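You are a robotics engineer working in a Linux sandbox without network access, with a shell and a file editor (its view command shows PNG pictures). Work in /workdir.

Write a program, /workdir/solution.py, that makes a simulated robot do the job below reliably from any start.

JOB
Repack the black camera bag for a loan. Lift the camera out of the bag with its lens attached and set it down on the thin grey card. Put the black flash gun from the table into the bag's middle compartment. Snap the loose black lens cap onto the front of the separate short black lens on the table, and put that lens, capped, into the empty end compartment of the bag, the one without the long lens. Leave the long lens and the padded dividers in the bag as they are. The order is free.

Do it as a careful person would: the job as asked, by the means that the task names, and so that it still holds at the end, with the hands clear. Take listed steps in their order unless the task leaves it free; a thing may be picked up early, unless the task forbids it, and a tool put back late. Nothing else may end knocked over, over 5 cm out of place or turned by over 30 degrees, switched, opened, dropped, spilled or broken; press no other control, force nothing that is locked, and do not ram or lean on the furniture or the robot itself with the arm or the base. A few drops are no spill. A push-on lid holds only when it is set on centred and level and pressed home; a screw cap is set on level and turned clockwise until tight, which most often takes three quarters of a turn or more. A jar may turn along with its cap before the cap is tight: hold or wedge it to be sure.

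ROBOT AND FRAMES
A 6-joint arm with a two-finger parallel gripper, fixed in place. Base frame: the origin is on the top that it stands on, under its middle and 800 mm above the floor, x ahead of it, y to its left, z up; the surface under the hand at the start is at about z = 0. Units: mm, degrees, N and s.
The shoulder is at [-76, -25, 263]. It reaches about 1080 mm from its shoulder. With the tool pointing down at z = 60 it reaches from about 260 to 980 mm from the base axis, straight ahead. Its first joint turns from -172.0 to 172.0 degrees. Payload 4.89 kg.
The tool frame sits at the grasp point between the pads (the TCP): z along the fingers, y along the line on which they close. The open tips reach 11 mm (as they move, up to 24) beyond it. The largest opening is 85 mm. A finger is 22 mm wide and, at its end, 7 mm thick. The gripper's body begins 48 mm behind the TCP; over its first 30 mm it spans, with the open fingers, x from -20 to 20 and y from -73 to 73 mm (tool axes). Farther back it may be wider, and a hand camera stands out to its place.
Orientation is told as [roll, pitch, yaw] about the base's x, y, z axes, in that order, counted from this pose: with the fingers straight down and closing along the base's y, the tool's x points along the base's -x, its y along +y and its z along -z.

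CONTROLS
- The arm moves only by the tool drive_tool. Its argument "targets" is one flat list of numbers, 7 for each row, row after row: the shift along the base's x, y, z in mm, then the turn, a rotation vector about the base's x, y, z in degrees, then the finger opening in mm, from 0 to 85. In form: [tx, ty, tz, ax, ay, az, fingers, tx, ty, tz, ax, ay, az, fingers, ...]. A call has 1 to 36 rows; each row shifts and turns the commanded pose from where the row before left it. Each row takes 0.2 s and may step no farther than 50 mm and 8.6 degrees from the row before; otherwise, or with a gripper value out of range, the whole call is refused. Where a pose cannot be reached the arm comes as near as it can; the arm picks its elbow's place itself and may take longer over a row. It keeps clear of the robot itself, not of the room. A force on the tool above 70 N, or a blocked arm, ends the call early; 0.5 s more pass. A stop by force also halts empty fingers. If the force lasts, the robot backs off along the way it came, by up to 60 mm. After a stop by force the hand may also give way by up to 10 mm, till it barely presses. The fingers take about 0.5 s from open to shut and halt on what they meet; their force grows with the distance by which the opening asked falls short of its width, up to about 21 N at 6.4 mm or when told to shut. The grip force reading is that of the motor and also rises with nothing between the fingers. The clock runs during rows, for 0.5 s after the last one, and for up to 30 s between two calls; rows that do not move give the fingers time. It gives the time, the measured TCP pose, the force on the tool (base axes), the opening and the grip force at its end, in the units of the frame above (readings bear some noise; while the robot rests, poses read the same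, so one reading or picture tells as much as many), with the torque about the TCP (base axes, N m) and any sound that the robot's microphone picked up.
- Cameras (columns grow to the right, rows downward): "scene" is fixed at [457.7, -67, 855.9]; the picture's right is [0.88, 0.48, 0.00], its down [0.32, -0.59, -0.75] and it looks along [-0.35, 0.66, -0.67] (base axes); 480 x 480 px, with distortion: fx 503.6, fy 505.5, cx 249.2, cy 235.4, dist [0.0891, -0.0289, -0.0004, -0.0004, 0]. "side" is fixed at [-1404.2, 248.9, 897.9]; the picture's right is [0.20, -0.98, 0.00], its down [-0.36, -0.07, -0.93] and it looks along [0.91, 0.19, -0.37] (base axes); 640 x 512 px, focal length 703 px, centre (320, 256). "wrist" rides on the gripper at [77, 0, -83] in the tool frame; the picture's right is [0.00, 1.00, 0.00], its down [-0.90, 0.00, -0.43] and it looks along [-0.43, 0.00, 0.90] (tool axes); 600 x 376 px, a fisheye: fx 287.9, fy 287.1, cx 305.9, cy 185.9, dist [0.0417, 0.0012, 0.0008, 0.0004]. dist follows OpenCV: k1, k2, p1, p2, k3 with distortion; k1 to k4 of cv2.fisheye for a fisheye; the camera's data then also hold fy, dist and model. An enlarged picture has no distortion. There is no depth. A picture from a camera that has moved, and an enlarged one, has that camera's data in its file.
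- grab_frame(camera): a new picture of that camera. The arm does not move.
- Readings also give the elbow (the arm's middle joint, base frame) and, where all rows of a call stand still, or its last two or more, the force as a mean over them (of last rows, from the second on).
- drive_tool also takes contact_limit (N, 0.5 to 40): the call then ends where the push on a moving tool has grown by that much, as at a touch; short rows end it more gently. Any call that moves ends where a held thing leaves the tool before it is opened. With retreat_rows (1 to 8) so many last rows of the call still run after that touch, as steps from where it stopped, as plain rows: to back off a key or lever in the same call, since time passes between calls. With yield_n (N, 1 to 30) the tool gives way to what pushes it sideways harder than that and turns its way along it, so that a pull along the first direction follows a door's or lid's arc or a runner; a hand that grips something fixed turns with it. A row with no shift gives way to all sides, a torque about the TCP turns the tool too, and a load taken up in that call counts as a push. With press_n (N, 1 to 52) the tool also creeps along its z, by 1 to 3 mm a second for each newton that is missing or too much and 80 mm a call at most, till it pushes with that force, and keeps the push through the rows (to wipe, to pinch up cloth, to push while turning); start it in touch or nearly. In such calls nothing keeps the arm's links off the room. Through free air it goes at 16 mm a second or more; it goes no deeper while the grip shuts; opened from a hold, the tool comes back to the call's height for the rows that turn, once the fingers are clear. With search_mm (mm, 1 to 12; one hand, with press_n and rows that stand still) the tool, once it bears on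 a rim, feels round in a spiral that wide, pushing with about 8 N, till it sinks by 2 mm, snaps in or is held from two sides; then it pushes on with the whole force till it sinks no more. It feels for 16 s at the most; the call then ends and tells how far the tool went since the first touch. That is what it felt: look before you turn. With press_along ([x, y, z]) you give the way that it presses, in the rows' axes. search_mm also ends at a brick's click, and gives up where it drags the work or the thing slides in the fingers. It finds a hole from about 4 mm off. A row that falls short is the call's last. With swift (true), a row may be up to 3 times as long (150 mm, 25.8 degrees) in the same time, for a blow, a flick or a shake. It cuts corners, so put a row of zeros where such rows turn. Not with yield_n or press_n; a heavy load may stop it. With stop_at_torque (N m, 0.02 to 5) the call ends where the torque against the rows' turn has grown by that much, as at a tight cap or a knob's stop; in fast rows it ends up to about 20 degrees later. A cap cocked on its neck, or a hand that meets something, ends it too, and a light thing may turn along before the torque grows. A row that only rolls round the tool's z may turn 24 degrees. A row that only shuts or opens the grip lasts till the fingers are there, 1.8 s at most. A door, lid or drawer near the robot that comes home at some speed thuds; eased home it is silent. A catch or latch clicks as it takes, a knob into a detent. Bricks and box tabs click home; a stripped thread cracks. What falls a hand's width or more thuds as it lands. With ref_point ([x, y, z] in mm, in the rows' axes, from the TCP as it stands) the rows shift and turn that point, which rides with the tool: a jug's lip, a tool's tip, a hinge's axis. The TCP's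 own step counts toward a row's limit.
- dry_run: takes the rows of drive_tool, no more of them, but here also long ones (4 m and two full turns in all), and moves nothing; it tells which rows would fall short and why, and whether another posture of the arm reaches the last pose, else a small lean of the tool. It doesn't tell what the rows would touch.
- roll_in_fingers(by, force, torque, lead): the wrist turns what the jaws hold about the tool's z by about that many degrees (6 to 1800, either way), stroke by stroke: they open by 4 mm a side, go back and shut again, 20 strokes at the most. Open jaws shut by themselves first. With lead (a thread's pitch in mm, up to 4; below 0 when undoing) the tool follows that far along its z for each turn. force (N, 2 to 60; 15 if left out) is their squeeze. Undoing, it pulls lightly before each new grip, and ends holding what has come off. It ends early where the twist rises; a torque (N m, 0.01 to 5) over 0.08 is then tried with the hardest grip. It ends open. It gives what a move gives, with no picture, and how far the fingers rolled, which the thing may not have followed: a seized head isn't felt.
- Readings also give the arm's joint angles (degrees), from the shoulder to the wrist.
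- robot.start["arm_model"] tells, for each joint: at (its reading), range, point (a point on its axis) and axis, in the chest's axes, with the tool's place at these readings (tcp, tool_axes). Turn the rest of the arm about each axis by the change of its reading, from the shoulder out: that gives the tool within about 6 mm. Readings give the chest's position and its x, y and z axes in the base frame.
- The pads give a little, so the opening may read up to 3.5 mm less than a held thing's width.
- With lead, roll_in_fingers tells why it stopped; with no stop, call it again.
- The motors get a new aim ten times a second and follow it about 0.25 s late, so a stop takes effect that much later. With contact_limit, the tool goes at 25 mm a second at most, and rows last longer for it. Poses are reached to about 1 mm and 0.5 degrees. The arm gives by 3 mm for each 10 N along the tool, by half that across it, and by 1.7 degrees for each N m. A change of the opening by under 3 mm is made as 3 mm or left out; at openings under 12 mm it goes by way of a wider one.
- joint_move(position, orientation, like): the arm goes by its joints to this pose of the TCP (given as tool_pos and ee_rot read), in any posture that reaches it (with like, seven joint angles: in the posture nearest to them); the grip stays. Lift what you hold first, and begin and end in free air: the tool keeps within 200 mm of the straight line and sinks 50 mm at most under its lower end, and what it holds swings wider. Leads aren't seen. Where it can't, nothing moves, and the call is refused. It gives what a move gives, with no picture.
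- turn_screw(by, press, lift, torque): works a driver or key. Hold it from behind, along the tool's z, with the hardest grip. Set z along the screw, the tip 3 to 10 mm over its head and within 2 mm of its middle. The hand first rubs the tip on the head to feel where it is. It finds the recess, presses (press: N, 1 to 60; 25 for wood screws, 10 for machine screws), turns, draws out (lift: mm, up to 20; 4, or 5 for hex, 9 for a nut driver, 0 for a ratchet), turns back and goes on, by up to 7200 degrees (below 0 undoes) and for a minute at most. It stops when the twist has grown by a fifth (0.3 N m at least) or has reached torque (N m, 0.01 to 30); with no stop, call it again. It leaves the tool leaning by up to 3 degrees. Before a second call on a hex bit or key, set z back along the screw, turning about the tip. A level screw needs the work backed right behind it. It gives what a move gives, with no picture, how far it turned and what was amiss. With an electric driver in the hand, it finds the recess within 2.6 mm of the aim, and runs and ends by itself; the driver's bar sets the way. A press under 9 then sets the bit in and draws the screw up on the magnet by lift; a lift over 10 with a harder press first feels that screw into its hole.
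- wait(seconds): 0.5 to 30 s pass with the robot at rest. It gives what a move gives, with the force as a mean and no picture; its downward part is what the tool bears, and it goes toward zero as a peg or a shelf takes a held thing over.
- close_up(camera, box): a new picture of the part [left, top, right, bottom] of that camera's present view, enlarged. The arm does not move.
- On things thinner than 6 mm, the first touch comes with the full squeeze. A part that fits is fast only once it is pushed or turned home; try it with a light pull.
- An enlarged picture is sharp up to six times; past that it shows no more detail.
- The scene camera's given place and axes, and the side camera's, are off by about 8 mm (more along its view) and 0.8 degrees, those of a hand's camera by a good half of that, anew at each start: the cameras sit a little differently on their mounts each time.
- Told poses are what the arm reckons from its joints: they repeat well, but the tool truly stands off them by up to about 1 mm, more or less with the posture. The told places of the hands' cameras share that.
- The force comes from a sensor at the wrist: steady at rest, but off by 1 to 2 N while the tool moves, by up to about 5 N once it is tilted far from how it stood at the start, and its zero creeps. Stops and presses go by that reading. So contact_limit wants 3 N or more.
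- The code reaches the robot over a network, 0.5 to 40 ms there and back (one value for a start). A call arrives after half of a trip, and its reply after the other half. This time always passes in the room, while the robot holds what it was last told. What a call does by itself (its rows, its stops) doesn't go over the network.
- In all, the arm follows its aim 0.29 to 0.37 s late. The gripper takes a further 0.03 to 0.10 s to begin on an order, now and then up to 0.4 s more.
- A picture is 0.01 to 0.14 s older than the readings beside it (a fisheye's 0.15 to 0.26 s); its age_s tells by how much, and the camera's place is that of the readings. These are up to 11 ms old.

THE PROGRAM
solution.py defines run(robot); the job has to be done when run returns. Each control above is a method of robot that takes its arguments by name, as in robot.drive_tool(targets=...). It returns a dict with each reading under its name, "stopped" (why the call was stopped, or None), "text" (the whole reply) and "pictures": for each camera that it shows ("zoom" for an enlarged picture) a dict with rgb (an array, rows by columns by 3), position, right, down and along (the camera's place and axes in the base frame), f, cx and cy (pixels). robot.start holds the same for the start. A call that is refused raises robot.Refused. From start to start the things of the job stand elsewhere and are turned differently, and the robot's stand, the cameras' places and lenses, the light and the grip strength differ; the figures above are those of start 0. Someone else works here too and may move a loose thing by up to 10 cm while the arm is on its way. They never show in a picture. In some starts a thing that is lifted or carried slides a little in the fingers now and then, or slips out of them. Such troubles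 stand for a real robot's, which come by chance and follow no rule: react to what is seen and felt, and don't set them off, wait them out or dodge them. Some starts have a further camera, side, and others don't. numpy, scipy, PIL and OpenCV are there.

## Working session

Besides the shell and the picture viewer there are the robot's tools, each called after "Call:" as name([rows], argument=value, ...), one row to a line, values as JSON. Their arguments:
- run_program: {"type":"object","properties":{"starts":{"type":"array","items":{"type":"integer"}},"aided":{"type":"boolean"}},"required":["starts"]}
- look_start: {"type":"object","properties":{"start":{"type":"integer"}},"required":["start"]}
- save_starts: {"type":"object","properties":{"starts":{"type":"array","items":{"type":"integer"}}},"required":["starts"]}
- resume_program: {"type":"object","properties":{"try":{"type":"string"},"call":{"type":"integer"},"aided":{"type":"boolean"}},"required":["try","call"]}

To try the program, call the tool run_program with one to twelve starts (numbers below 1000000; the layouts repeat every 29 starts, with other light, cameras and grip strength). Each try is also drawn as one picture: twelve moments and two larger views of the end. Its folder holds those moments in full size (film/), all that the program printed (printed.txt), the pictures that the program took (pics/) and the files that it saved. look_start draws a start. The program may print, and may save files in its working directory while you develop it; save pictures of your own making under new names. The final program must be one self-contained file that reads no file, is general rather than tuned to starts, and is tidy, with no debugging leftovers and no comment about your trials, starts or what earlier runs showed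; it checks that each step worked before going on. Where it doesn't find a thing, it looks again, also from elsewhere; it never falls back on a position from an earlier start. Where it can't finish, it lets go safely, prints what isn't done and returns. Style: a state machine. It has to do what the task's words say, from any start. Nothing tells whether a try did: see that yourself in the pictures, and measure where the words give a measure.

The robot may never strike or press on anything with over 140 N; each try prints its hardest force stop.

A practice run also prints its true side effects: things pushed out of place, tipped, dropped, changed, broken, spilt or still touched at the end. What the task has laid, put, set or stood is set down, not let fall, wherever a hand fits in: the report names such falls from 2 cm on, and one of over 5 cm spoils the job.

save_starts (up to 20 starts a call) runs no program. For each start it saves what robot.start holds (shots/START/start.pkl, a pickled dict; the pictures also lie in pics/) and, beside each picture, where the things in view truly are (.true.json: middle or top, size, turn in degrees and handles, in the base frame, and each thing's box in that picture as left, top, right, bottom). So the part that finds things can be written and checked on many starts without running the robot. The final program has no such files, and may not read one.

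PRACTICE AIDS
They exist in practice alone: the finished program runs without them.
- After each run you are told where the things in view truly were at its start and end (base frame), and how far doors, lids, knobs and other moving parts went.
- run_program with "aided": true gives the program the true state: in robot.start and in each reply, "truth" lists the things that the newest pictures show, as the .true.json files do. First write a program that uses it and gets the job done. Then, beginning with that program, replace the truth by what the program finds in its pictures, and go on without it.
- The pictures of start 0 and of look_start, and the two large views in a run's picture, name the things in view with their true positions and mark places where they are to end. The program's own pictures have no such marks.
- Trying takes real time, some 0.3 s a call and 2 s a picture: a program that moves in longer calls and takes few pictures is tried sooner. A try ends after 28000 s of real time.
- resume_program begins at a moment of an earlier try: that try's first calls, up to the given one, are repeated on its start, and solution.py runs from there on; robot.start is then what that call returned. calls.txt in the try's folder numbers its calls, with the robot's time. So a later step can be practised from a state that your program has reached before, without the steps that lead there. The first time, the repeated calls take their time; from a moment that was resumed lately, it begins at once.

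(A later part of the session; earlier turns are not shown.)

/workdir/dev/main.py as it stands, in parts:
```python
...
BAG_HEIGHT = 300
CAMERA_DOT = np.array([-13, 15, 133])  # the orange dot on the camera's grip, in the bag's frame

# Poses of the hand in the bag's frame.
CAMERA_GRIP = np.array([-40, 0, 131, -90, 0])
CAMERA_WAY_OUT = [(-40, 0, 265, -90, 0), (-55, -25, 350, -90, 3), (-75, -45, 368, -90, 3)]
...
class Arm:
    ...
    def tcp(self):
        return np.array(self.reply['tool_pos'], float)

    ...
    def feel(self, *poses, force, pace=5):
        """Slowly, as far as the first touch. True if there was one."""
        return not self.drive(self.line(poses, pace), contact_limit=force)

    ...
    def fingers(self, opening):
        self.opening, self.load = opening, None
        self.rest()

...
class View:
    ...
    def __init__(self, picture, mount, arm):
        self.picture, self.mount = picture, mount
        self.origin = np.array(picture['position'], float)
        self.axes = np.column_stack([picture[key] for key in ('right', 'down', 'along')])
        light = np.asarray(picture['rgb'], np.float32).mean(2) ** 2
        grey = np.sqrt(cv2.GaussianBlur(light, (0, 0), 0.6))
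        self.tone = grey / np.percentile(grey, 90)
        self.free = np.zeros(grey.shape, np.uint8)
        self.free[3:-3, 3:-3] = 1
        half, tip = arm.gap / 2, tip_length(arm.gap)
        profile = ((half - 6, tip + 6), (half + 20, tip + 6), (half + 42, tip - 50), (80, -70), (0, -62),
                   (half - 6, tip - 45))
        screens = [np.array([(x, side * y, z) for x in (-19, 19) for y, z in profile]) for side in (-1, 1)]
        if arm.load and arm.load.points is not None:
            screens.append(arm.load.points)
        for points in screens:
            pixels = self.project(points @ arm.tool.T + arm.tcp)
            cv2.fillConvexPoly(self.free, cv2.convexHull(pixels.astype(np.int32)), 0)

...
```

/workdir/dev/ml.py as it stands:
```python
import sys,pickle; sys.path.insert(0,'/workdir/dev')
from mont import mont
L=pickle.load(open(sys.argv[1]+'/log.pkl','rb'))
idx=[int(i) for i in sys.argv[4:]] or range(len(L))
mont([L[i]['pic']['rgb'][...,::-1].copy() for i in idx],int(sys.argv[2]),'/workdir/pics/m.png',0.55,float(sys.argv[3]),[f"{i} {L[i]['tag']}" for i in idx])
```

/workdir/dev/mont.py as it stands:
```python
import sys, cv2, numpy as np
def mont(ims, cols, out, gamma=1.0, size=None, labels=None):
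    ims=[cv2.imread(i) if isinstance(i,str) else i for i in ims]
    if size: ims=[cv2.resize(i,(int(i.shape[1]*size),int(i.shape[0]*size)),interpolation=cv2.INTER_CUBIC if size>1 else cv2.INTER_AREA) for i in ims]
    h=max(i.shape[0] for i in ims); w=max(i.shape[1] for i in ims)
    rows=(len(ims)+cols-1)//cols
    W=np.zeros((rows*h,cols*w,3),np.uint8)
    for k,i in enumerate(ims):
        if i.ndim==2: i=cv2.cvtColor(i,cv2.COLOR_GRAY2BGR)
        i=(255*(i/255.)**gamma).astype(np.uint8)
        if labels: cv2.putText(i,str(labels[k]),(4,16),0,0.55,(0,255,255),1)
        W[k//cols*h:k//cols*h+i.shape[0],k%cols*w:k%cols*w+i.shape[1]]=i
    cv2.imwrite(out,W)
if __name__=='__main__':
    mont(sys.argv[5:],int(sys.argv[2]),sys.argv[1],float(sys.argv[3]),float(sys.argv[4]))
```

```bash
    def forget(self, name):
        self.places.pop(name, None)
        self.sightings.pop(name, None)

    def calibrate(self):
        """Find the mounting error at which sightings of one thing agree; a thing that was moved is an outlier."""
        def gaps(mount):
            return np.array([(a.at_height(ray_a, z, mount) - b.at_height(ray_b, z, mount))[:2]
                             / (0.1 + 0.001 * (np.linalg.norm(ray_a) + np.linalg.norm(ray_b)))
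                             for (a, ray_a), (b, ray_b), z in self.pairs]).reshape(-1, 2)

        start = gaps(np.zeros(6))
        slopes = np.stack([gaps(nudge) - start for nudge in np.eye(6)], -1)
        prior = np.diag(1 / np.array([5, 5, 6, 0.4, 0.4, 0.4]) ** 2)
        mount = np.zeros(6)
        for scale in (20, 10, 5, 3, 2, 2):
            weights = 1 / (1 + np.sum((start + slopes @ mount) ** 2, 1) / scale ** 2) ** 2
            weighted = slopes * weights[:, None, None]
            mount = -np.linalg.solve(np.einsum('nki,nkj->ij', weighted, slopes) + prior,
                                     np.einsum('nki,nk->i', weighted, start))
        self.mount[:] = mount


# ---------------------------------------------------------------- the job

class State(Enum):
    SURVEY = auto()
    PICK_CAP = auto()
    SEAT_CAP = auto()
    PRESS_CAP = auto()
    CENTRE_CAP = auto()
    LIFT_CAMERA = auto()
    SET_CAMERA = auto()
    PICK_LENS = auto()
    STOW_LENS = auto()
    PICK_FLASH = auto()
    STOW_FLASH = auto()
    FINISH = auto()


class Job:
    def __init__(self, robot):
        self.robot = robot
        self.arm = Arm(robot)
        self.eyes = Eyes(robot, self.arm)
        self.bag = None
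        self.camera_out = None

    # -- getting about

    def in_bag(self, *poses):
        """Poses of the bag's frame in the base frame."""
        return [unwound([*placed(pose[:3], self.bag), pose[3] + self.bag[3], pose[4]]) for pose in poses]

    def from_bag(self, point):
        """The level distance of a point from the bag, negative within it."""
        if self.bag is None:
            return 0.0
        corners = placed([(x, y, 0) for x, y in BAG_OUTLINE], self.bag)[:, :2].astype(np.float32)
        return -cv2.pointPolygonTest(corners, (float(point[0]), float(point[1])), True)

    def posts(self, ignore):
        """What stands on the table, as upright posts: x, y, radius, height."""
        places = {name: place for name, place in self.eyes.places.items() if name != ignore}
        posts = []
        if LENS.name in places:
            posts.append((*places[LENS.name][:2], 34, LENS_HEIGHT + CAP_HEIGHT))
        if FLASH.name in places:
            posts += [(x, y, 28, 60) for x, y, _ in placed([(-25, 0, 0), (15, 0, 0), (55, 0, 0)], places[FLASH.name])]
        if self.camera_out is not None:
            posts += [(x, y, 50, 125) for x, y, _ in placed([(0, 0, 0), (0, 65, 0)], self.camera_out)]
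        return posts

    def room(self, pose, ignore):
        """How far the hand and its load stay from the bag and the other things at a pose."""
        balls = HAND_BALLS
        if self.arm.load is HELD_CAMERA:
            balls = np.vstack([balls, (0, 0, 75, 48), (0, 70, 65, 38)])
        least = math.inf
        for centre, radius in zip(balls[:, :3] @ hand_axes(pose[3], pose[4]).T + pose[:3], balls[:, 3]):
            gaps = [(apart(centre, post) - post[2], post[3]) for post in self.posts(ignore)]
            for level, height in gaps + [(self.from_bag(centre), BAG_HEIGHT)]:
                least = min(least, max(level, centre[2] - height) - radius)
        return least

    def travel(self, goal):
        """Up, across and down, no higher than the way calls for."""
        start, load = self.arm.pose, self.arm.load
        near_bag = min(self.from_bag(pose) for pose in np.linspace(start, goal, 12)) < 125
        tallest = max([post[3] for post in self.posts(load and load.name)], default=0)
        height = max(start[2], goal[2], tallest + 35 + (load.hang if load else 24))
        if near_bag and (apart(start, goal) > 40 or abs(start[3] - goal[3]) > 10):
            height = max(height, BAG_HEIGHT + 40)
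        self.arm.move(raised(start, height - start[2]), raised(goal, height - goal[2]), goal)

    def look_down(self, point, turn, lean=10):
        """Bring the wrist camera to a point, with the hand turned so far from the arm's heading."""
        self.travel(into_reach(hand_pose(point, bearing(point) + turn, lean, WRIST_CAMERA)))

    def sweep(self, heading):
        """Pictures from high over the table, first at this bearing and then farther and farther from it."""
        for offset, radius, turn in ((0, 660, -90), (-25, 660, -90), (25, 660, -90), (0, 520, 90), (-12, 800, -150),
                                     (-55, 640, -90), (55, 640, -90), (-90, 640, -90), (90, 640, -90)):
            angle = np.clip(heading + offset, -145, 160)
            self.look_down((*(BASE_AXIS + radius * spin(angle)[:2, 0]), 600), turn)
            yield self.eyes.look()

    def search(self, shape):
        """Look for a thing from high up and from several sides."""
        for _ in self.sweep(bearing(self.bag) + 8):
            if shape.name in self.eyes.places:
                return
        raise Setback(f'the {shape.name} is nowhere to be seen')

    def approach(self, shape, stations, options):
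        """Go to look at a thing from close by. Returns the option that was chosen.

        stations(place, option) gives the poses to look from and to work at. Of the options that are in
        reach, the one with the most room and the least turning is taken; their own cost comes last.
        """
        def merit(option):
            poses = stations(guess, option)
            room = min(self.room(pose, shape.name) for pose in poses)
            return min(room, 35) - 0.03 * abs(poses[0][3] - self.arm.pose[3]) - option[-1]

        for _ in range(4):
            if shape.name not in self.eyes.places:
                self.search(shape)
            guess = self.eyes.places[shape.name]
            possible = [option for option in options if all(map(reachable, stations(guess, option)))]
            if not possible:
                raise Setback(f'the {shape.name} is out of reach')
            option = max(possible, key=merit)
            self.travel(stations(guess, option)[0])
            self.eyes.look(shape.name)
            place = self.eyes.places.get(shape.name)
            if place is not None and apart(place, guess) < 12 and abs(nearest_turn(2 * (place[3] - guess[3]), 0)) < 20:
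                return option
        raise Setback(f'the {shape.name} was not where it had been seen')

    def confirm(self, shape):
        """A last look at a thing that the hand is about to touch."""
        before = self.eyes.places[shape.name]
        self.eyes.look(shape.name)
        place = self.eyes.places.get(shape.name)
        if place is None or apart(place, before) > 5:
            raise Setback(f'the {shape.name} is no longer under the hand')
        return place

    def measure_bag(self, lead):
        """Look into the bag from its viewpoint. Returns that view, or None if no bag is there."""
        for _ in range(4):
            point = placed(BAG_VIEWPOINT, lead)
            self.look_down(point, -145, 25)
            view = self.eyes.look()
            lead, likeness = match_bag(view)
            if likeness < 0.55:
                return None
            if apart(placed(BAG_VIEWPOINT, lead), point) < 8:
                self.bag = lead
                return view if likeness > 0.7 else None
        return None

    def find_bag(self, heading):
        view = None if self.bag is None else self.measure_bag(self.bag)
        if view is not None:
            return view
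        for high in self.sweep(heading):
            lead, likeness = match_bag(high)
            view = self.measure_bag(lead) if likeness > 0.52 else None
            if view is not None:
                return view
        raise Setback('the bag is nowhere to be seen')

    def look_into_bag(self):
        return self.find_bag(bearing(self.bag))

    def lower_to_grip(self, pose, name):
        if self.arm.feel(pose, force=5):
            raise Setback(f'the fingers met something beside the {name}')
        self.arm.rest()

    # -- the states

    def survey(self):
        scene = self.robot.start['pictures']['scene']
        origin, along = np.array(scene['position']), np.array(scene['along'])
        self.find_bag(bearing(origin - along * origin[2] / along[2]) - 15)
        for shape in (CAP, LENS):
            if shape.name not in self.eyes.places:
                self.search(shape)
        middle = (self.eyes.places[CAP.name] + self.eyes.places[LENS.name]) / 2
        for turn in (-110, 70):
            self.look_down((*middle[:2], 440), turn)
            self.eyes.look()
        return State.PICK_CAP

    def any_yaw(self):
        return [(yaw, 0) for yaw in range(-330, 331, 15)]

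    def pick_cap(self):
        def stations(place, option):
            return (hand_pose(raised_point(place, 205), option[0], 0, WRIST_CAMERA - (10, 0, 0)),
                    hand_pose(raised_point(place, tip_length(60) + 1), option[0], 0))

        self.arm.fingers(72)
        option = self.approach(CAP, stations, self.any_yaw())
        grip = stations(self.eyes.places[CAP.name], option)[1]
        self.arm.move(raised(grip, 100), raised(grip, 85))
        self.lower_to_grip(raised(grip, 5), CAP.name)
        grip = stations(self.confirm(CAP), option)[1]
        if not self.arm.feel(raised(grip, 2), raised(grip, -12), force=3, pace=2):
            raise Setback('the fingers did not find the table')
        grip[2] = self.arm.tcp[2] + tip_length(60) - tip_length(72) + 1.2
        self.arm.move(grip)
        self.arm.grip(HELD_CAP)
        self.arm.move(raised(grip, 30), pace=10)
        return State.SEAT_CAP

    def seat_cap(self):
        def stations(place, option):
            return (hand_pose(raised_point(place, LENS_HEIGHT + 150), option[0], 0, WRIST_CAMERA - (7, 0, 0)),
                    hand_pose(raised_point(place, LENS_HEIGHT + 21), option[0], 0))

        self.eyes.forget(CAP.name)
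        option = self.approach(LENS, stations, self.any_yaw())
        tcp, tool = self.arm.tcp, self.arm.tool
        cap = fit(self.eyes.view(), CAP, [*(tcp + tool @ (0, 0, 20)), 0], lifted=True)
        self.dev('in hand', (cap.place[:3] - tcp) @ tool, cap[1:])
        if cap.support < 0.5:
            raise Setback('the cap is askew in the fingers')
        offset = (cap.place[:3] - tcp) @ tool
        seat = hand_pose(raised_point(self.eyes.places[LENS.name], LENS_HEIGHT), option[0], 0, offset)
        self.arm.move(raised(seat, 45), raised(seat, 7))
        self.dev('over lens', self.arm.tcp - seat[:3])
        self.arm.resync()
        if not self.arm.feel(raised(seat, 5), raised(seat, -6), force=3, pace=1.5):
            raise Setback('the cap did not meet the lens')
        self.dev('on lens', self.arm.tcp - seat[:3])
        self.arm.fingers(76)
        self.eyes.shapes[LENS.name] = CAPPED_LENS
        self.arm.move(raised(self.arm.pose, 30))
        return State.PRESS_CAP

    def press_cap(self):
        top = raised_point(self.eyes.places[LENS.name], LENS_HEIGHT + CAP_HEIGHT)
        touch = hand_pose(top, self.arm.pose[3], 0, (0, 0, tip_length(SHUT)))
        self.arm.move(raised(touch, 20))
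        self.arm.fingers(SHUT)
        if not self.arm.feel(raised(touch, -5), force=3, pace=2):
            raise Setback('the cap is not on the lens')
        for force in (12, 24, 36, 50):
            if 'snap' not in self.arm.heard:
                self.arm.press(force)
        self.arm.resync()
        self.dev('pressed', self.arm.tcp - touch[:3], force, self.arm.heard)
        self.arm.move(raised(touch, 30))
        self.arm.fingers(OPEN)
        return State.LIFT_CAMERA if 'snap' in self.arm.heard else State.CENTRE_CAP

    def centre_cap(self):
        raise Setback('the cap did not snap on')

    def lift_camera(self):
        self.arm.fingers(OPEN)
        view = self.look_into_bag()
        dot = orange_dot(self.eyes.enlarge(view, placed(CAMERA_DOT, self.bag), 45), CAMERA_DOT[2])
        if dot is None:
            raise Setback('the camera is not seen in its compartment')
        shift = np.r_[(dot - placed(CAMERA_DOT, self.bag)) @ spin(self.bag[3]), 0, 0]
        self.dev('dot', shift[:2], 'bag', self.bag)
        grip, = self.in_bag(CAMERA_GRIP + shift)
        self.arm.fingers(80)
        self.arm.move(raised(grip, 135), raised(grip, 40))
        self.lower_to_grip(grip, 'camera')
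        self.arm.grip(HELD_CAMERA)
        self.arm.move(raised(grip, 30), pace=10)
        self.arm.move(*self.in_bag(*CAMERA_WAY_OUT), pace=18)
        return State.SET_CAMERA

    def set_camera(self):
        def stations(place, option):
            yaw = nearest_turn(place[3] + option[0], bearing(place) - 10)
            rest = hand_pose(raised_point(place, HELD_CAMERA.hang), yaw, 0, (0, 15, 0))
            return hand_pose(raised_point(place, 340), yaw, 0, WRIST_CAMERA - (15, -15, 0)), rest

        options = [(side + skew, abs(skew) / 2) for side in (90, 270) for skew in range(-75, 91, 15)]
        option = self.approach(CARD, stations, options)
        rest = stations(self.eyes.places[CARD.name], option)[1]
        self.arm.move(raised(rest, 120), raised(rest, 30))
        rest = stations(self.confirm(CARD), option)[1]
        if not self.arm.feel(raised(rest, 22), raised(rest, -15), force=5, pace=3):
            raise Setback('the camera did not meet the card')
        self.dev('on card', self.arm.tcp - rest[:3])
        self.arm.fingers(OPEN)
        self.camera_out = np.array([*rest[:2], 0, rest[3]])
        self.arm.move(raised(self.arm.pose, 60), pace=15)
        del self.eyes.shapes[CARD.name]
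        return State.PICK_LENS

    def pick_lens(self):
        lean = LENS_WAY_IN[-1][4]

        def stations(place, option):
            grip = hand_pose(raised_point(place, 56), option[0], lean, (0, 0, 19))
            return raised(grip, 95), grip

        self.look_into_bag()
        option = self.approach(LENS, stations, self.any_yaw())
        grip = stations(self.eyes.places[LENS.name], option)[1]
        self.arm.move(raised(grip, 42))
        grip = stations(self.confirm(LENS), option)[1]
        self.lower_to_grip(grip, LENS.name)
        self.arm.grip(HELD_LENS)
        self.eyes.forget(LENS.name)
        self.arm.move(raised(grip, 30), pace=10)
        return State.STOW_LENS

    def stow_lens(self):
        way = self.in_bag(*LENS_WAY_IN)
        self.travel(way[0])
        self.arm.move(way[1], raised(way[2], 20), pace=15)
        if self.arm.feel(*way[2:], force=14):
            raise Setback('the lens was held up on its way into the bag')
        if not self.arm.feel(raised(way[-1], -35), force=6, pace=2):
            raise Setback('the lens did not meet the floor of the bag')
        self.dev('lens down', self.arm.tcp - way[-1][:3], self.arm.reply['contact_force'])
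        self.arm.fingers(75)
        self.arm.feel(*way[:1:-1], force=20)
        self.dev('lens out', self.arm.tcp - way[2][:3], self.arm.reply['contact_force'])
        self.arm.move(way[1], way[0])
        del self.eyes.shapes[LENS.name]
        return State.PICK_FLASH

    def pick_flash(self):
        def stations(place, option):
            tips = placed((-4, 0, 45), place)
            grip = hand_pose(tips, nearest_turn(place[3] + 180, bearing(place) - 10), option[0], (0, 0, 23))
            return backed_off(grip, 110), grip

        self.arm.fingers(OPEN)
        self.look_into_bag()
        option = self.approach(FLASH, stations, [(25, 0)])
        self.arm.fingers(62)
        self.arm.move(backed_off(stations(self.eyes.places[FLASH.name], option)[1], 35))
        grip = stations(self.confirm(FLASH), option)[1]
        self.lower_to_grip(grip, FLASH.name)
        self.arm.grip(HELD_FLASH)
        self.eyes.forget(FLASH.name)
        self.arm.move(raised(grip, 30), pace=10)
        return State.STOW_FLASH

    def stow_flash(self):
        way = self.in_bag(*FLASH_WAY_IN)
        self.travel(way[0])
        self.arm.move(*way[1:], pace=15)
        if not self.arm.feel(raised(way[-1], -60), force=4, pace=2.5):
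            raise Setback('the flash gun did not meet the floor of the bag')
        self.dev('flash down', self.arm.tcp, self.arm.reply['contact_force'])
        self.arm.fingers(45)
        self.arm.move(backed_off(self.arm.pose, 40), pace=10)
        self.arm.move(*way[1::-1])
        del self.eyes.shapes[FLASH.name]
        self.arm.fingers(OPEN)
        self.look_into_bag()
        return State.FINISH

    def dev(self, *values):
        print(*[np.round(v, 2) if isinstance(v, (np.ndarray, tuple)) else v for v in values])

    def run(self):
        state = State.SURVEY
        while state is not State.FINISH:
            state = getattr(self, state.name.lower())()


def raised_point(place, z):
    return np.array([place[0], place[1], z], float)


def run(robot):
    Job(robot).run()
E
cat > dev/tail.py <<'E'


import pickle, traceback
class Spy:
    def __init__(s, robot): s.r = robot; s.start = robot.start; s.Refused = robot.Refused; s.log = []; s.job = None; s.calls = []; s.truth = {}
    def __getattr__(s, name):
        def call(**kw):
            r = getattr(s.r, name)(**kw)
            for t in r.get('truth', []): s.truth[t['name']] = t
            f = [fr.name for fr in traceback.extract_stack() if fr.name.upper() in State.__members__ or fr.name == 'recover']
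            tag = f[-1] if f else ''
            if r.get('pictures'):
                pic = list(r['pictures'].values())[0]; a = s.job.arm
                s.log.append(dict(tag=f'{len(s.calls)+1} {tag}', pic=pic, pos=a.tcp, rot=a.tool, opening=a.gap, load=a.load and a.load.name, truth=dict(s.truth), mount=s.job.eyes.mount.copy(), places=dict(s.job.eyes.places), bag=s.job.bag))
                s.calls.append(f'{len(s.calls)+1} {tag} {name}')
            else:
                ex = [l[:110] for l in r['text'].split('\n') if not l.startswith(('time_s','tool_pos','ee_rot','contact_force','torque','opening','grip_force','joint angles','elbow','chest','joints allow'))]
                s.calls.append(f"{len(s.calls)+1} {tag} t={r.get('time_s')} n={len(kw.get('targets', []))//7} { {k: v for k, v in kw.items() if k != 'targets'} } p={r.get('tool_pos')} r={r.get('ee_rot')} F={r.get('contact_force')} w={r.get('opening')} {ex}")
            return r
        return call
def run(robot):
    spy = Spy(robot); job = spy.job = Job(spy)
    try: job.run()
    except Exception: print(traceback.format_exc()[-700:])
    print('mount', job.eyes.mount.round(2))
    pickle.dump(spy.log, open('log.pkl', 'wb')); open('trace.txt', 'w').write('\n'.join(spy.calls)+'\n')
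E
python3 - <<'E'
s=open('/workdir/dev/main.py').read()
s=s.replace('@PLAN@','\n'.join("    '"+r+"'," for r in open('/workdir/dev/plan.txt').read().split('\n')))
open('/workdir/dev/main.py','w').write(s)
E
cat dev/main.py dev/tail.py > solution.py; python3 - <<'E'
import sys; sys.path.insert(0,'/workdir/dev')
import main as m, numpy as np, lib2
for p in ([271,803,131,-90,0],[60,400,330,75,12],[2,917,66,-69,25],[855,-267,131,-180,0]):
    p=np.array(p,float); print(m.posture(p),lib2.kin(p[:3],lib2.axes(*p[3:])),m.unwound(p+[0,0,0,360,0]))
E
```

```text
(0, np.float64(155.98961140548397)) (89.26435450923486, 65.989611405484, 155.989611405484) [271. 803. 131. -90.   0.]
(0, np.float64(-3.9472772133497642)) (353.86380485166984, 70.96482640520081, -3.9472772133497482) [ 60. 400. 330.  75.  12.]
(0, np.float64(153.42475103297784)) (98.61703933481112, 82.10418055454996, 153.42475103297784) [  2. 917.  66. -69.  25.]
(0, np.float64(152.241130567171)) (80.87141277100443, -27.75886943282898, 152.241130567171) [ 855. -267.  131. -180.    0.]
```

Call:
run_program(starts=[0], aided=true)

```text
start 0: the program ran to its end; ended at 80 s after 43 calls; force stops 0; side effects: camera bag is still touched; picture: runs/013_start0/film.png
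truly, at the start (base frame, mm): reflex camera middle [267.0, 805.0, 74.0], turned -139.0 degrees; grey card middle [52.0, 722.0, 1.0], turned 179.0 degrees; flash gun middle [2.0, 917.0, 30.0], turned -56.0 degrees; fixed telephoto lens middle [261.0, 385.0, 42.0], turned 111.0 degrees
truly, at the end (base frame, mm): reflex camera middle [267.0, 805.0, 73.0], turned -134.0 degrees; grey card middle [52.0, 722.0, 1.0], turned 179.0 degrees; flash gun middle [2.0, 917.0, 30.0], turned -56.0 degrees; fixed telephoto lens middle [261.0, 385.0, 42.0], turned 111.0 degrees; card door middle [244.0, 797.0, 136.0], turned to -0.0 degrees (shut 0.0, open 120.0); camera power switch middle [290.0, 827.0, 118.0], turned to 0.0 degrees (shut 0.0, open 35.0); shutter button middle [288.0, 830.0, 118.0], slid to -0.0 (shut 0.0, open 2.0); battery door middle [268.0, 764.0, 115.0], turned to 0.0 degrees (shut 0.0, open 110.0); mode dial middle [252.0, 831.0, 102.0], turned to 0.0 degrees (shut 0.0, open 180.0); camera bag middle [335.0, 819.0, 138.0]; right divider tab middle [238.0, 752.0, 76.0], turned to 0.0 degrees (shut -70.0, open 70.0); right divider front hook tape middle [226.0, 755.0, 76.0], turned to -0.0 degrees (shut -25.0, open 25.0); right padded divider middle [324.0, 758.0, 78.0], turned -90.0 degrees; standard zoom lens middle [324.0, 799.0, 62.0], turned -150.0 degrees; left padded divider middle [320.0, 871.0, 77.0], turned -90.0 degrees; zoom ring middle [329.0, 799.0, 62.0], turned to 0.0 degrees (shut 0.0, open 70.0)
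truly, parts that move: card door turns from 0 (shut) to 120 (open) degrees: -0 at the start, -0 to -0 on the way, -0 at the end; battery door turns from 0 (shut) to 110 (open) degrees: 0 at the start, 0 to 0 on the way, 0 at the end; zoom ring turns from 0 (shut) to 70 (open) degrees: 0 at the start, 0 to 0 on the way, 0 at the end; zoom sleeve slides from 0 (shut) to -30 (open) mm: -0 at the start, -0 to -0 on the way, -0 at the end; mode dial turns from 0 (shut) to 180 (open) degrees: 0 at the start, 0 to 0 on the way, 0 at the end; right divider tab turns from -70 (shut) to 70 (open) degrees: 0 at the start, 0 to 0 on the way, 0 at the end; focus ring turns from 0 (shut) to 150 (open) degrees: 0 at the start, 0 to 0 on the way, 0 at the end; fixed telephoto aperture ring turns from 0 (shut) to 45 (open) degrees: 0 at the start, 0 to 0 on the way, 0 at the end
in hand [-0.8   1.07 20.64] [0.4 1. ]
over lens [-0.24 -0.38  6.96]
on lens [-0.34  0.22  0.66]
pressed [-0.32  0.54 -0.42] 50 heard: snap
dot [ 0.04 -1.73] bag [3.0992e+02 8.0405e+02 0.0000e+00 2.5000e-01]
Traceback (most recent call last):
  File "solution.py", line 962, in run
    try: job.run()
         ~~~~~~~^^
  File "solution.py", line 931, in run
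    state = getattr(self, state.name.lower())()
  File "solution.py", line 832, in lift_camera
    self.lower_to_grip(grip, 'camera')
    ~~~~~~~~~~~~~~~~~~^^^^^^^^^^^^^^^^
  File "solution.py", line 737, in lower_to_grip
    raise Setback(f'the fingers met something beside the {name}')
<run_path>.Setback: the fingers met something beside the camera

mount [ 3.87  5.97  3.61 -0.37 -0.2  -0.35]
```

```bash
cd /workdir; cut -c1-250 runs/013_start0/trace.txt | tail -32; python3 dev/ml.py runs/013_start0 4 0.65
```

```text
12 pick_cap t=27.4 n=12 {} p=[10.1, 431.9, 122.1] r=[0.1, -0.1, 150.1] F=[0.0, -0.2, 0.0] w=72.1 ['mean force: [-0.12, 0.13, -0.23]']
13 pick_cap grab_frame
14 pick_cap t=29.3 n=5 {} p=[68.0, 398.8, 105.2] r=[0.1, -0.1, 150.1] F=[-0.5, -0.5, 0.1] w=72.1 ['mean force: [-0.06, -0.18, -0.11]']
15 pick_cap t=33.1 n=16 {'contact_limit': 5} p=[68.7, 398.7, 25.0] r=[0.1, -0.1, 150.1] F=[0.1, 0.1, 0.1] w=72.1 []
16 pick_cap t=34.2 n=2 {} p=[68.7, 398.8, 25.1] r=[0.1, -0.1, 150.1] F=[0.1, -0.2, -0.1] w=72.1 ['mean force: [-0.06, -0.2, 0.01]']
17 pick_cap grab_frame
18 pick_cap t=36.3 n=9 {'contact_limit': 3} p=[68.7, 398.8, 15.5] r=[0.0, 0.0, 150.1] F=[-0.4, -0.8, 1.1] w=72.1 ['stopped in row 8: the force on the tool changed by as much as was asked; the commanded pose now lies on the ro']
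19 pick_cap t=37.6 n=3 {} p=[70.0, 398.5, 19.6] r=[0.1, -0.1, 150.1] F=[0.0, -0.2, -0.5] w=72.1 ['mean force: [-0.11, -0.44, -0.56]']
20 pick_cap t=38.8 n=2 {} p=[70.0, 398.4, 19.6] r=[0.1, -0.1, 150.1] F=[0.1, -0.2, -0.6] w=59.1 ['mean force: [-0.04, -0.45, -0.31]']
21 pick_cap t=40.7 n=6 {} p=[70.0, 398.2, 49.7] r=[0.1, -0.1, 150.1] F=[-0.7, -0.4, -0.7] w=59.1 ['mean force: [-0.35, -0.48, -0.86]']
22 seat_cap t=44.2 n=14 {} p=[199.8, 417.8, 151.3] r=[0.1, -0.1, 150.1] F=[-0.6, -0.5, -0.3] w=59.1 ['mean force: [-0.42, -0.41, -0.53]']
23 seat_cap grab_frame
24 seat_cap grab_frame
25 seat_cap t=46.6 n=7 {} p=[261.6, 383.4, 111.6] r=[0.1, -0.1, 150.1] F=[-0.3, -0.6, 0.0] w=59.1 ['mean force: [-0.09, -0.24, -0.32]']
26 seat_cap t=48.6 n=10 {'contact_limit': 3} p=[261.5, 384.0, 105.3] r=[-0.2, 0.1, 149.7] F=[0.1, 0.1, 1.2] w=59.1 ['stopped in row 7: the force on the tool changed by as much as was asked; the commanded pose now lies on the ro']
27 seat_cap t=49.6 n=2 {} p=[261.5, 384.0, 105.3] r=[-0.2, 0.1, 149.7] F=[0.3, -0.2, 0.2] w=76.4 []
28 seat_cap t=50.9 n=3 {} p=[261.3, 384.0, 135.1] r=[-0.2, 0.1, 149.7] F=[0.0, -0.2, -0.8] w=76.4 ['mean force: [-0.25, -0.48, -0.56]']
29 press_cap t=52.2 n=3 {} p=[260.4, 383.8, 133.0] r=[0.2, -0.2, 149.7] F=[0.1, -0.2, -0.7] w=76.4 ['mean force: [-0.09, -0.3, -0.45]']
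30 press_cap t=53.6 n=2 {} p=[260.4, 383.8, 132.9] r=[0.2, -0.2, 149.7] F=[0.0, -0.2, -0.5] w=0.0 ['mean force: [-0.1, -0.39, -0.46]']
31 press_cap t=56.6 n=13 {'contact_limit': 3} p=[261.1, 383.8, 114.3] r=[0.2, -0.1, 149.7] F=[-0.2, -0.3, 1.1] w=0.0 ['stopped in row 12: the force on the tool changed by as much as was asked; the commanded pose now lies on the r']
32 press_cap t=58.3 n=5 {'press_n': 12} p=[261.1, 383.7, 114.1] r=[-0.4, 0.0, 149.7] F=[-1.2, 0.9, 10.8] w=0.0 ['mean force: [-1.66, -0.31, 11.67]']
33 press_cap t=59.9 n=5 {'press_n': 24} p=[260.3, 383.8, 112.8] r=[-0.3, 0.0, 149.7] F=[-6.0, -1.6, 22.4] w=0.0 ['mean force: [-4.38, -2.09, 20.9]', 'heard: snap']
34 press_cap t=61.2 n=3 {} p=[260.8, 382.8, 135.0] r=[0.2, -0.3, 149.7] F=[-0.4, -0.1, -1.0] w=0.0 ['mean force: [-0.43, -0.34, -0.5]']
35 press_cap t=62.8 n=2 {} p=[260.8, 382.8, 135.0] r=[0.2, -0.3, 149.7] F=[-0.5, -0.2, -0.7] w=84.8 ['mean force: [-0.17, -0.2, -0.66]']
36 lift_camera t=63.9 n=2 {} p=[260.8, 382.8, 135.0] r=[0.2, -0.3, 149.7] F=[-0.1, -0.1, -0.5] w=84.8 ['mean force: [-0.2, -0.19, -0.64]']
37 lift_camera t=71.7 n=36 {} p=[320.9, 715.7, 354.3] r=[0.2, 22.7, -53.0] F=[0.0, -0.4, 0.4] w=84.8 []
38 lift_camera t=73.6 n=6 {} p=[327.0, 749.4, 354.8] r=[0.4, 25.0, -73.1] F=[0.0, 0.2, 0.4] w=84.8 ['mean force: [0.21, 0.26, 0.51]']
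39 lift_camera grab_frame
40 lift_camera close_up
41 lift_camera t=75.2 n=2 {} p=[327.0, 749.3, 354.7] r=[0.4, 25.0, -73.1] F=[0.3, -0.1, 0.4] w=80.7 ['mean force: [0.14, -0.03, 0.41]']
42 lift_camera t=77.9 n=10 {} p=[269.4, 802.6, 162.9] r=[0.0, 0.1, -89.8] F=[0.1, 0.2, -0.1] w=80.7 ['mean force: [0.17, 0.08, -0.39]']
43 lift_camera t=80.1 n=8 {'contact_limit': 5} p=[269.3, 802.6, 132.4] r=[-0.1, 0.1, -89.9] F=[-0.2, -0.3, 0.5] w=80.7 ['stopped in row 8: the force on the tool changed by as much as was asked; the commanded pose now lies on the ro']
```

View /workdir/pics/m.png

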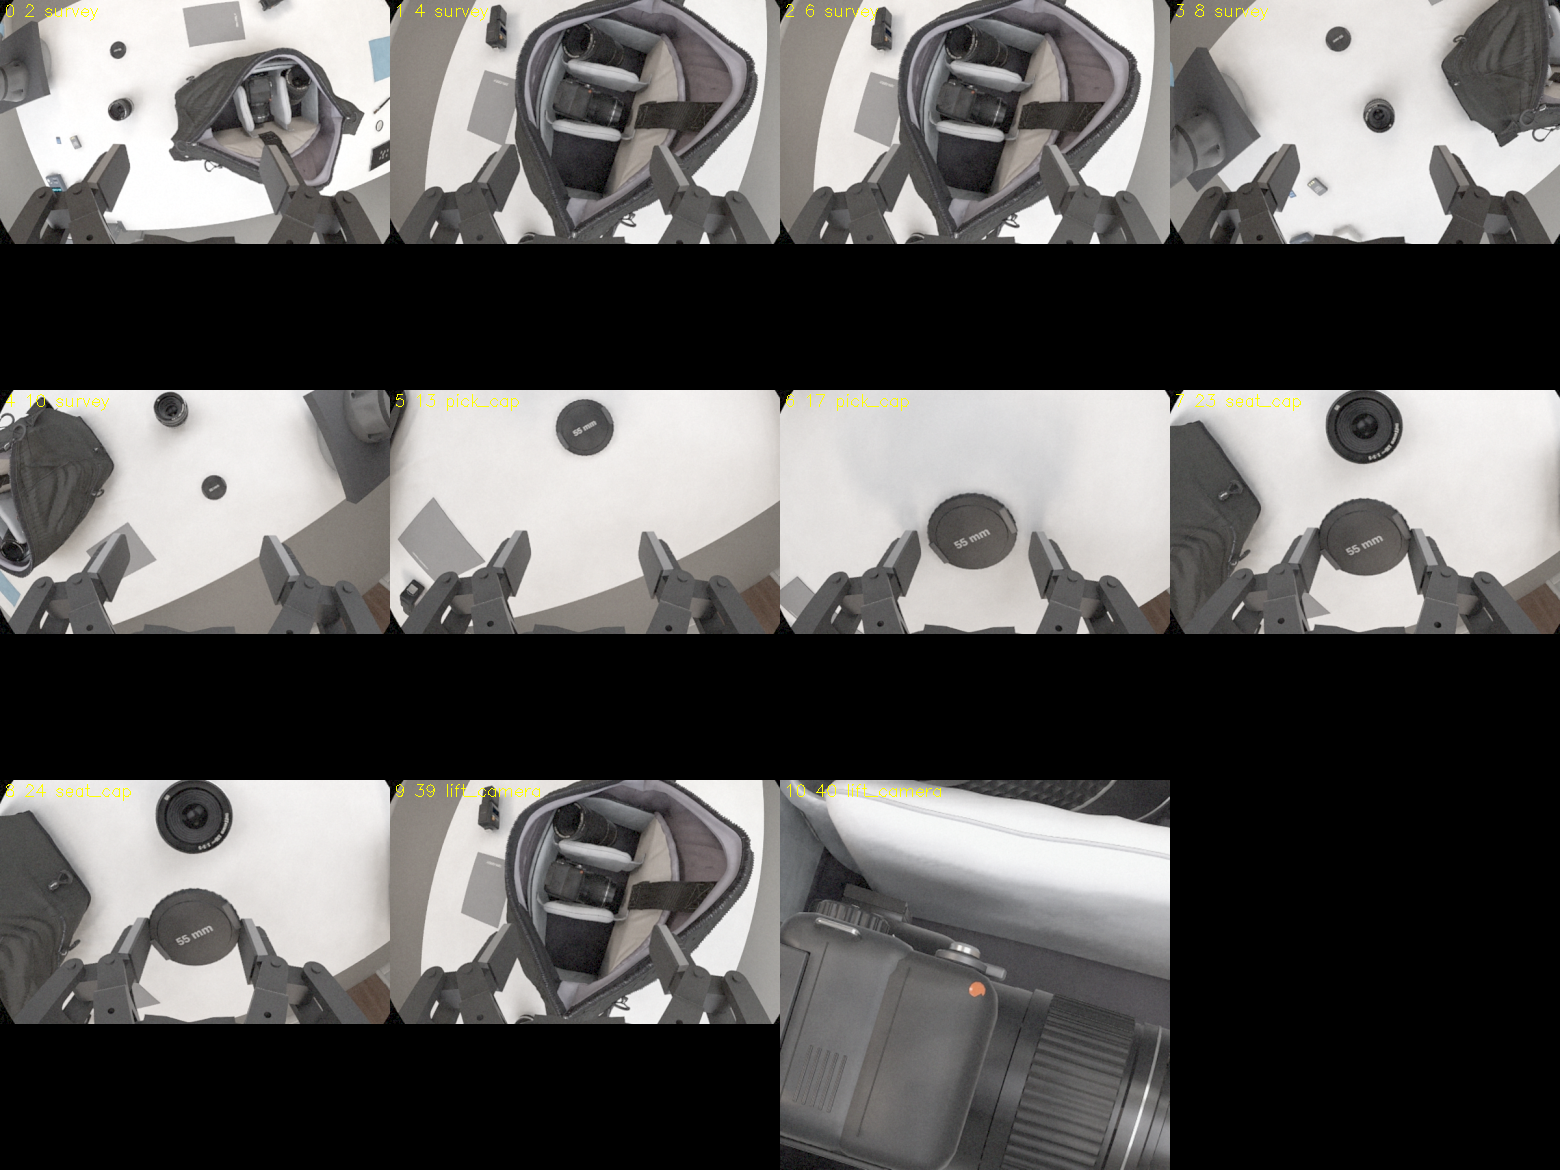

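```bash
cd /workdir; python3 - <<'E'
s=open('dev/main.py').read()
s=s.replace("CAMERA_DOT = np.array([-13, 15, 133])","CAMERA_DOT = np.array([-13, 13.5, 133])")
s=s.replace("CAMERA_GRIP = np.array([-40, 0, 131, -90, 0])","CAMERA_GRIP = np.array([-38.5, 0, 132, -90, 0])")
s=s.replace("self.arm.fingers(80)","self.arm.fingers(77)")
s=s.replace("""        if self.arm.feel(pose, force=5):
""","""        if self.arm.feel(pose, force=5) and self.arm.tcp[2] > pose[2] + 5:
""")
s=s.replace("""((half - 6, tip + 6), (half + 20, tip + 6), (half + 42, tip - 50), (80, -70), (0, -62),
                   (half - 6, tip - 45))""","""((half - 4, tip + 4), (half + 16, tip + 4), (half + 38, tip - 50), (76, -70), (10, -66),
                   (half - 4, tip - 45))""").replace("for x in (-19, 19) for y, z in profile","for x in (-17, 17) for y, z in profile")
s=s.replace("print(*[np.round(v, 2) if isinstance(v, (np.ndarray, tuple)) else v for v in values])","print(*[np.round(v, 1 + isinstance(v, tuple)).tolist() if isinstance(v, (np.ndarray, tuple)) else v for v in values], end='; ')")
open('dev/main.py','w').write(s)
E
cat dev/main.py dev/tail.py > solution.py
```

```text
(no output)
```

Call:
run_program(starts=[0], aided=true)

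```text
start 0: the program ran to its end; ended at 202 s after 94 calls; force stops 0; side effects: none; picture: runs/014_start0/film.png
truly, at the start (base frame, mm): reflex camera middle [267.0, 805.0, 74.0], turned -139.0 degrees; grey card middle [52.0, 722.0, 1.0], turned 179.0 degrees; flash gun middle [2.0, 917.0, 30.0], turned -56.0 degrees; fixed telephoto lens middle [261.0, 385.0, 42.0], turned 111.0 degrees
truly, at the end (base frame, mm): reflex camera middle [51.0, 738.0, 64.0], turned 97.0 degrees; grey card middle [52.0, 722.0, 1.0], turned 179.0 degrees; flash gun middle [346.0, 803.0, 42.0], turned 113.0 degrees; fixed telephoto lens middle [325.0, 689.0, 54.0], turned 114.0 degrees; tablet strap middle [422.0, 813.0, 196.0], its own corners [[389.0, 824.0, 127.0], [393.0, 779.0, 127.0], [450.0, 801.0, 259.0], [460.0, 842.0, 268.0]], 57% lying open; zip pull middle [341.0, 594.0, 231.0], turned -84.0 degrees; zip pull middle [416.0, 641.0, 205.0], turned -70.0 degrees; camera bag middle [335.0, 819.0, 138.0]; fifty-five millimetre lens cap middle [325.0, 689.0, 98.0], turned -86.0 degrees; right padded divider middle [324.0, 758.0, 77.0], turned -90.0 degrees; zip pull middle [350.0, 1008.0, 234.0], turned 81.0 degrees; flash battery door middle [359.0, 803.0, 73.0], turned to -0.0 degrees (shut 0.0, open 120.0); right divider tab middle [238.0, 752.0, 75.0], turned to -0.2 degrees (shut -70.0, open 70.0); focus ring middle [325.0, 689.0, 63.0], turned to 0.3 degrees (shut 0.0, open 150.0); left padded divider middle [320.0, 871.0, 77.0], turned -90.0 degrees; zoom sleeve middle [273.0, 913.0, 103.0], slid to -0.3 (shut 0.0, open -30.0)
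truly, parts that move: card door turns from 0 (shut) to 120 (open) degrees: -0 at the start, -0 to -0 on the way, -0 at the end; battery door turns from 0 (shut) to 110 (open) degrees: 0 at the start, 0 to 0 on the way, 0 at the end; zoom ring turns from 0 (shut) to 70 (open) degrees: 0 at the start, 0 to 0.2 on the way, 0.2 at the end; zoom sleeve slides from 0 (shut) to -30 (open) mm: -0 at the start, -0.3 to -0 on the way, -0.3 at the end; mode dial turns from 0 (shut) to 180 (open) degrees: 0 at the start, 0 to 0 on the way, 0 at the end; right divider tab turns from -70 (shut) to 70 (open) degrees: 0 at the start, -0.9 to 0 on the way, -0.2 at the end; focus ring turns from 0 (shut) to 150 (open) degrees: 0 at the start, 0 to 0.3 on the way, 0.3 at the end; fixed telephoto aperture ring turns from 0 (shut) to 45 (open) degrees: 0 at the start, 0 to 0 on the way, 0 at the end
in hand [-0.3, 0.8, 20.4] [0.55, 0.94]; over lens [-0.6, -0.5, 7.0]; on lens [0.3, -0.0, 0.8]; pressed [-0.2, 0.5, -0.4] 50 heard: snap; dot [0.1, -0.6] bag [309.7, 804.3, 0.0, 0.0]; on card [-1.8, -0.6, -1.5]; lens down [-1.1, 0.9, -17.8] [-0.8, -0.4, -2.4]; lens out [0.0, -0.4, 0.2] [0.1, -0.5, -1.0]; flash down [321.6, 800.2, 117.7] [-0.2, 0.2, -1.7]; mount [ 2.95  6.25  2.95 -0.37 -0.07 -0.32]
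```

View /workdir/runs/014_start0/film.png

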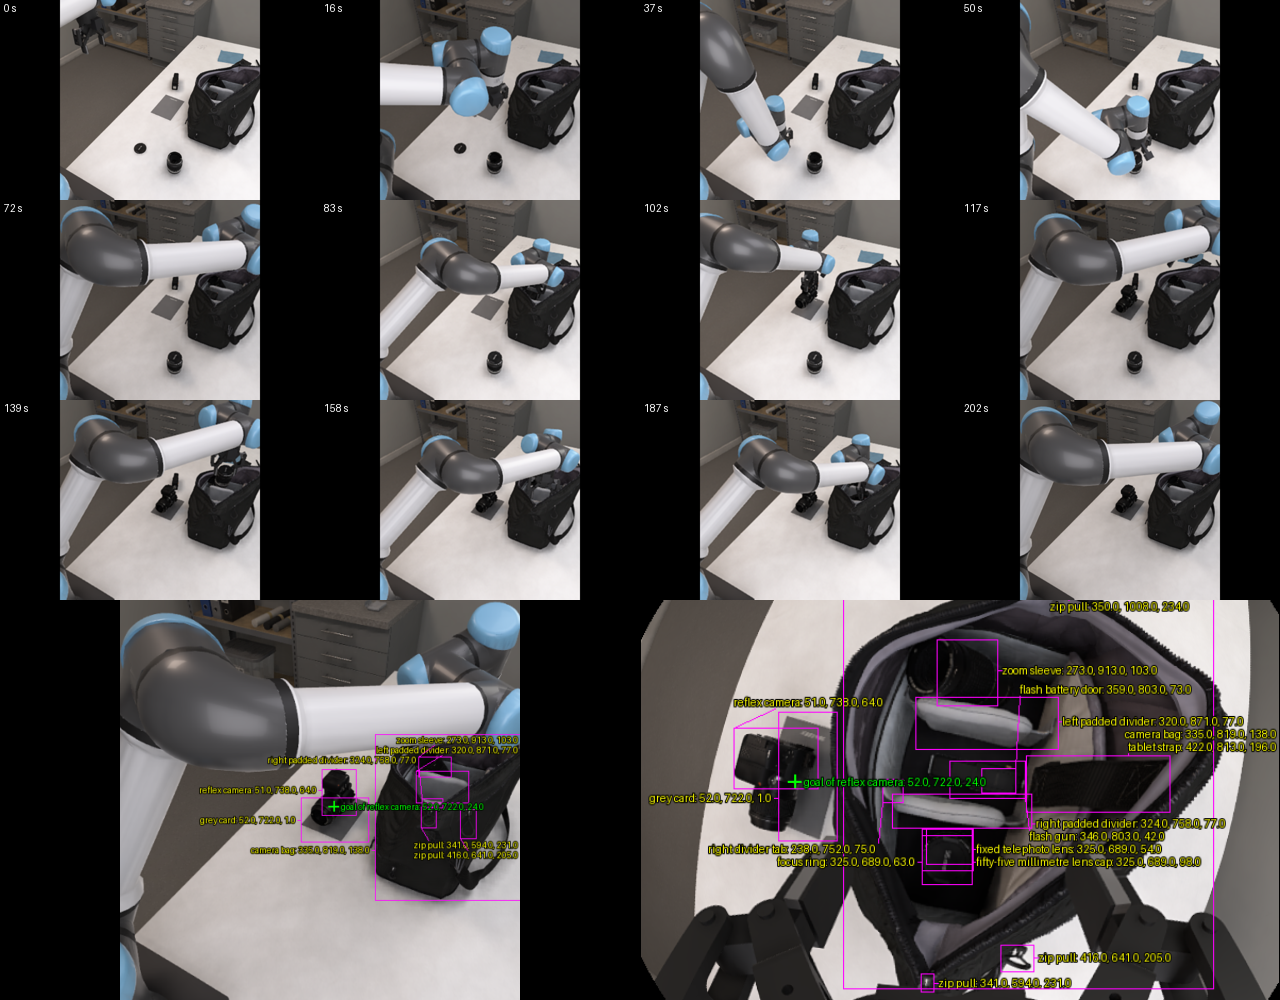

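```bash
cd /workdir; grep -E "stow_|set_cam" runs/014_start0/trace.txt | cut -c1-175 ; python3 dev/ml.py runs/014_start0 4 0.65 11 12 13 14 15 16 17 18 19
```

```text
48 set_camera t=96.8 n=36 {} p=[9.9, 742.2, 368.0] r=[0.2, 0.1, 151.5] F=[0.1, -0.1, -7.1] w=65.1 []
49 set_camera t=99.6 n=11 {} p=[-15.3, 740.5, 257.2] r=[0.0, 0.2, 178.8] F=[-0.4, -0.4, -6.8] w=65.1 ['mean force: [-0.16, -0.2, -7.16]']
50 set_camera grab_frame
51 set_camera t=102.2 n=9 {} p=[50.0, 735.1, 152.3] r=[-0.1, 0.1, 179.4] F=[-0.3, -0.1, -6.5] w=65.1 ['mean force: [-0.27, -0.04, -6.77]']
52 set_camera grab_frame
53 set_camera t=105.9 n=16 {'contact_limit': 5} p=[50.8, 734.8, 120.5] r=[-0.1, 0.1, 179.4] F=[-0.2, -0.1, -5.4] w=65.1 ['stopped in row 15: the force on the tool changed by a
54 set_camera t=106.9 n=2 {} p=[50.8, 734.8, 120.6] r=[-0.1, 0.1, 179.4] F=[-0.2, -0.6, -0.2] w=85.3 []
55 set_camera t=108.8 n=6 {} p=[50.8, 734.9, 180.0] r=[-0.1, 0.1, 179.4] F=[-0.1, -0.6, -1.0] w=85.3 ['mean force: [-0.02, -0.45, -0.58]']
67 stow_lens t=138.7 n=27 {} p=[327.0, 712.2, 344.0] r=[0.3, -3.0, -65.8] F=[0.0, -1.0, -4.5] w=66.4 ['mean force: [-0.18, -0.17, -3.87]']
68 stow_lens t=141.7 n=12 {} p=[335.1, 713.9, 225.1] r=[0.2, -21.0, -71.6] F=[-0.2, -0.7, -4.7] w=66.4 ['mean force: [-0.04, -0.85, -4.5]']
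69 stow_lens t=147.8 n=27 {'contact_limit': 14} p=[323.6, 693.6, 104.1] r=[0.2, -14.0, -71.5] F=[0.0, -0.7, -3.9] w=66.4 []
70 stow_lens t=150.7 n=18 {'contact_limit': 6} p=[323.5, 693.9, 86.2] r=[0.2, -14.0, -71.5] F=[-0.8, -0.4, -2.4] w=66.4 ['stopped in row 12: the force on the tool changed by a
71 stow_lens t=151.8 n=2 {} p=[323.5, 693.9, 86.4] r=[-0.3, -14.1, -71.8] F=[-0.2, -0.2, 0.1] w=75.3 []
72 stow_lens t=157.8 n=27 {'contact_limit': 20} p=[336.6, 713.7, 205.2] r=[0.0, -21.2, -72.3] F=[0.1, -0.5, -1.0] w=75.3 []
73 stow_lens t=159.9 n=7 {} p=[328.2, 711.8, 345.5] r=[-0.2, -3.0, -66.0] F=[-0.7, -0.3, -0.9] w=75.3 ['mean force: [-0.67, -0.3, -0.6]']
86 stow_flash t=183.6 n=27 {} p=[309.6, 781.5, 334.9] r=[0.1, 0.1, 3.9] F=[-0.7, -0.3, -2.2] w=38.1 ['mean force: [-0.42, -0.23, -2.33]']
87 stow_flash t=187.3 n=15 {} p=[322.0, 800.5, 160.1] r=[0.1, -11.7, 3.7] F=[0.0, -0.7, -2.6] w=38.1 ['mean force: [-0.1, -0.43, -2.71]']
88 stow_flash t=191.7 n=24 {'contact_limit': 4} p=[321.6, 800.2, 117.7] r=[-0.1, -11.7, 3.8] F=[-0.2, 0.2, -1.7] w=38.1 ['stopped in row 20: the force on the tool changed by a
89 stow_flash t=192.8 n=2 {} p=[321.8, 800.0, 118.5] r=[0.0, -12.1, 3.7] F=[0.1, -0.4, 1.9] w=45.6 []
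90 stow_flash t=194.8 n=7 {} p=[313.7, 800.1, 156.3] r=[0.2, -12.1, 3.7] F=[0.0, -0.5, -0.9] w=45.6 ['mean force: [-0.08, -0.34, -0.69]']
91 stow_flash t=196.9 n=7 {} p=[310.1, 781.9, 335.3] r=[0.0, -0.2, 4.4] F=[-0.2, -0.3, -0.2] w=45.6 ['mean force: [-0.89, -0.59, 0.26]']
92 stow_flash t=198.2 n=2 {} p=[310.1, 781.9, 335.3] r=[0.0, -0.2, 4.4] F=[-0.6, -0.3, 0.0] w=85.3 ['mean force: [-0.21, -0.05, -0.14]']
93 stow_flash t=202.0 n=16 {} p=[330.5, 745.9, 362.1] r=[0.1, 24.8, -73.4] F=[0.1, 0.6, 0.6] w=85.3 ['mean force: [-0.02, 0.73, 0.76]']
94 stow_flash grab_frame
```

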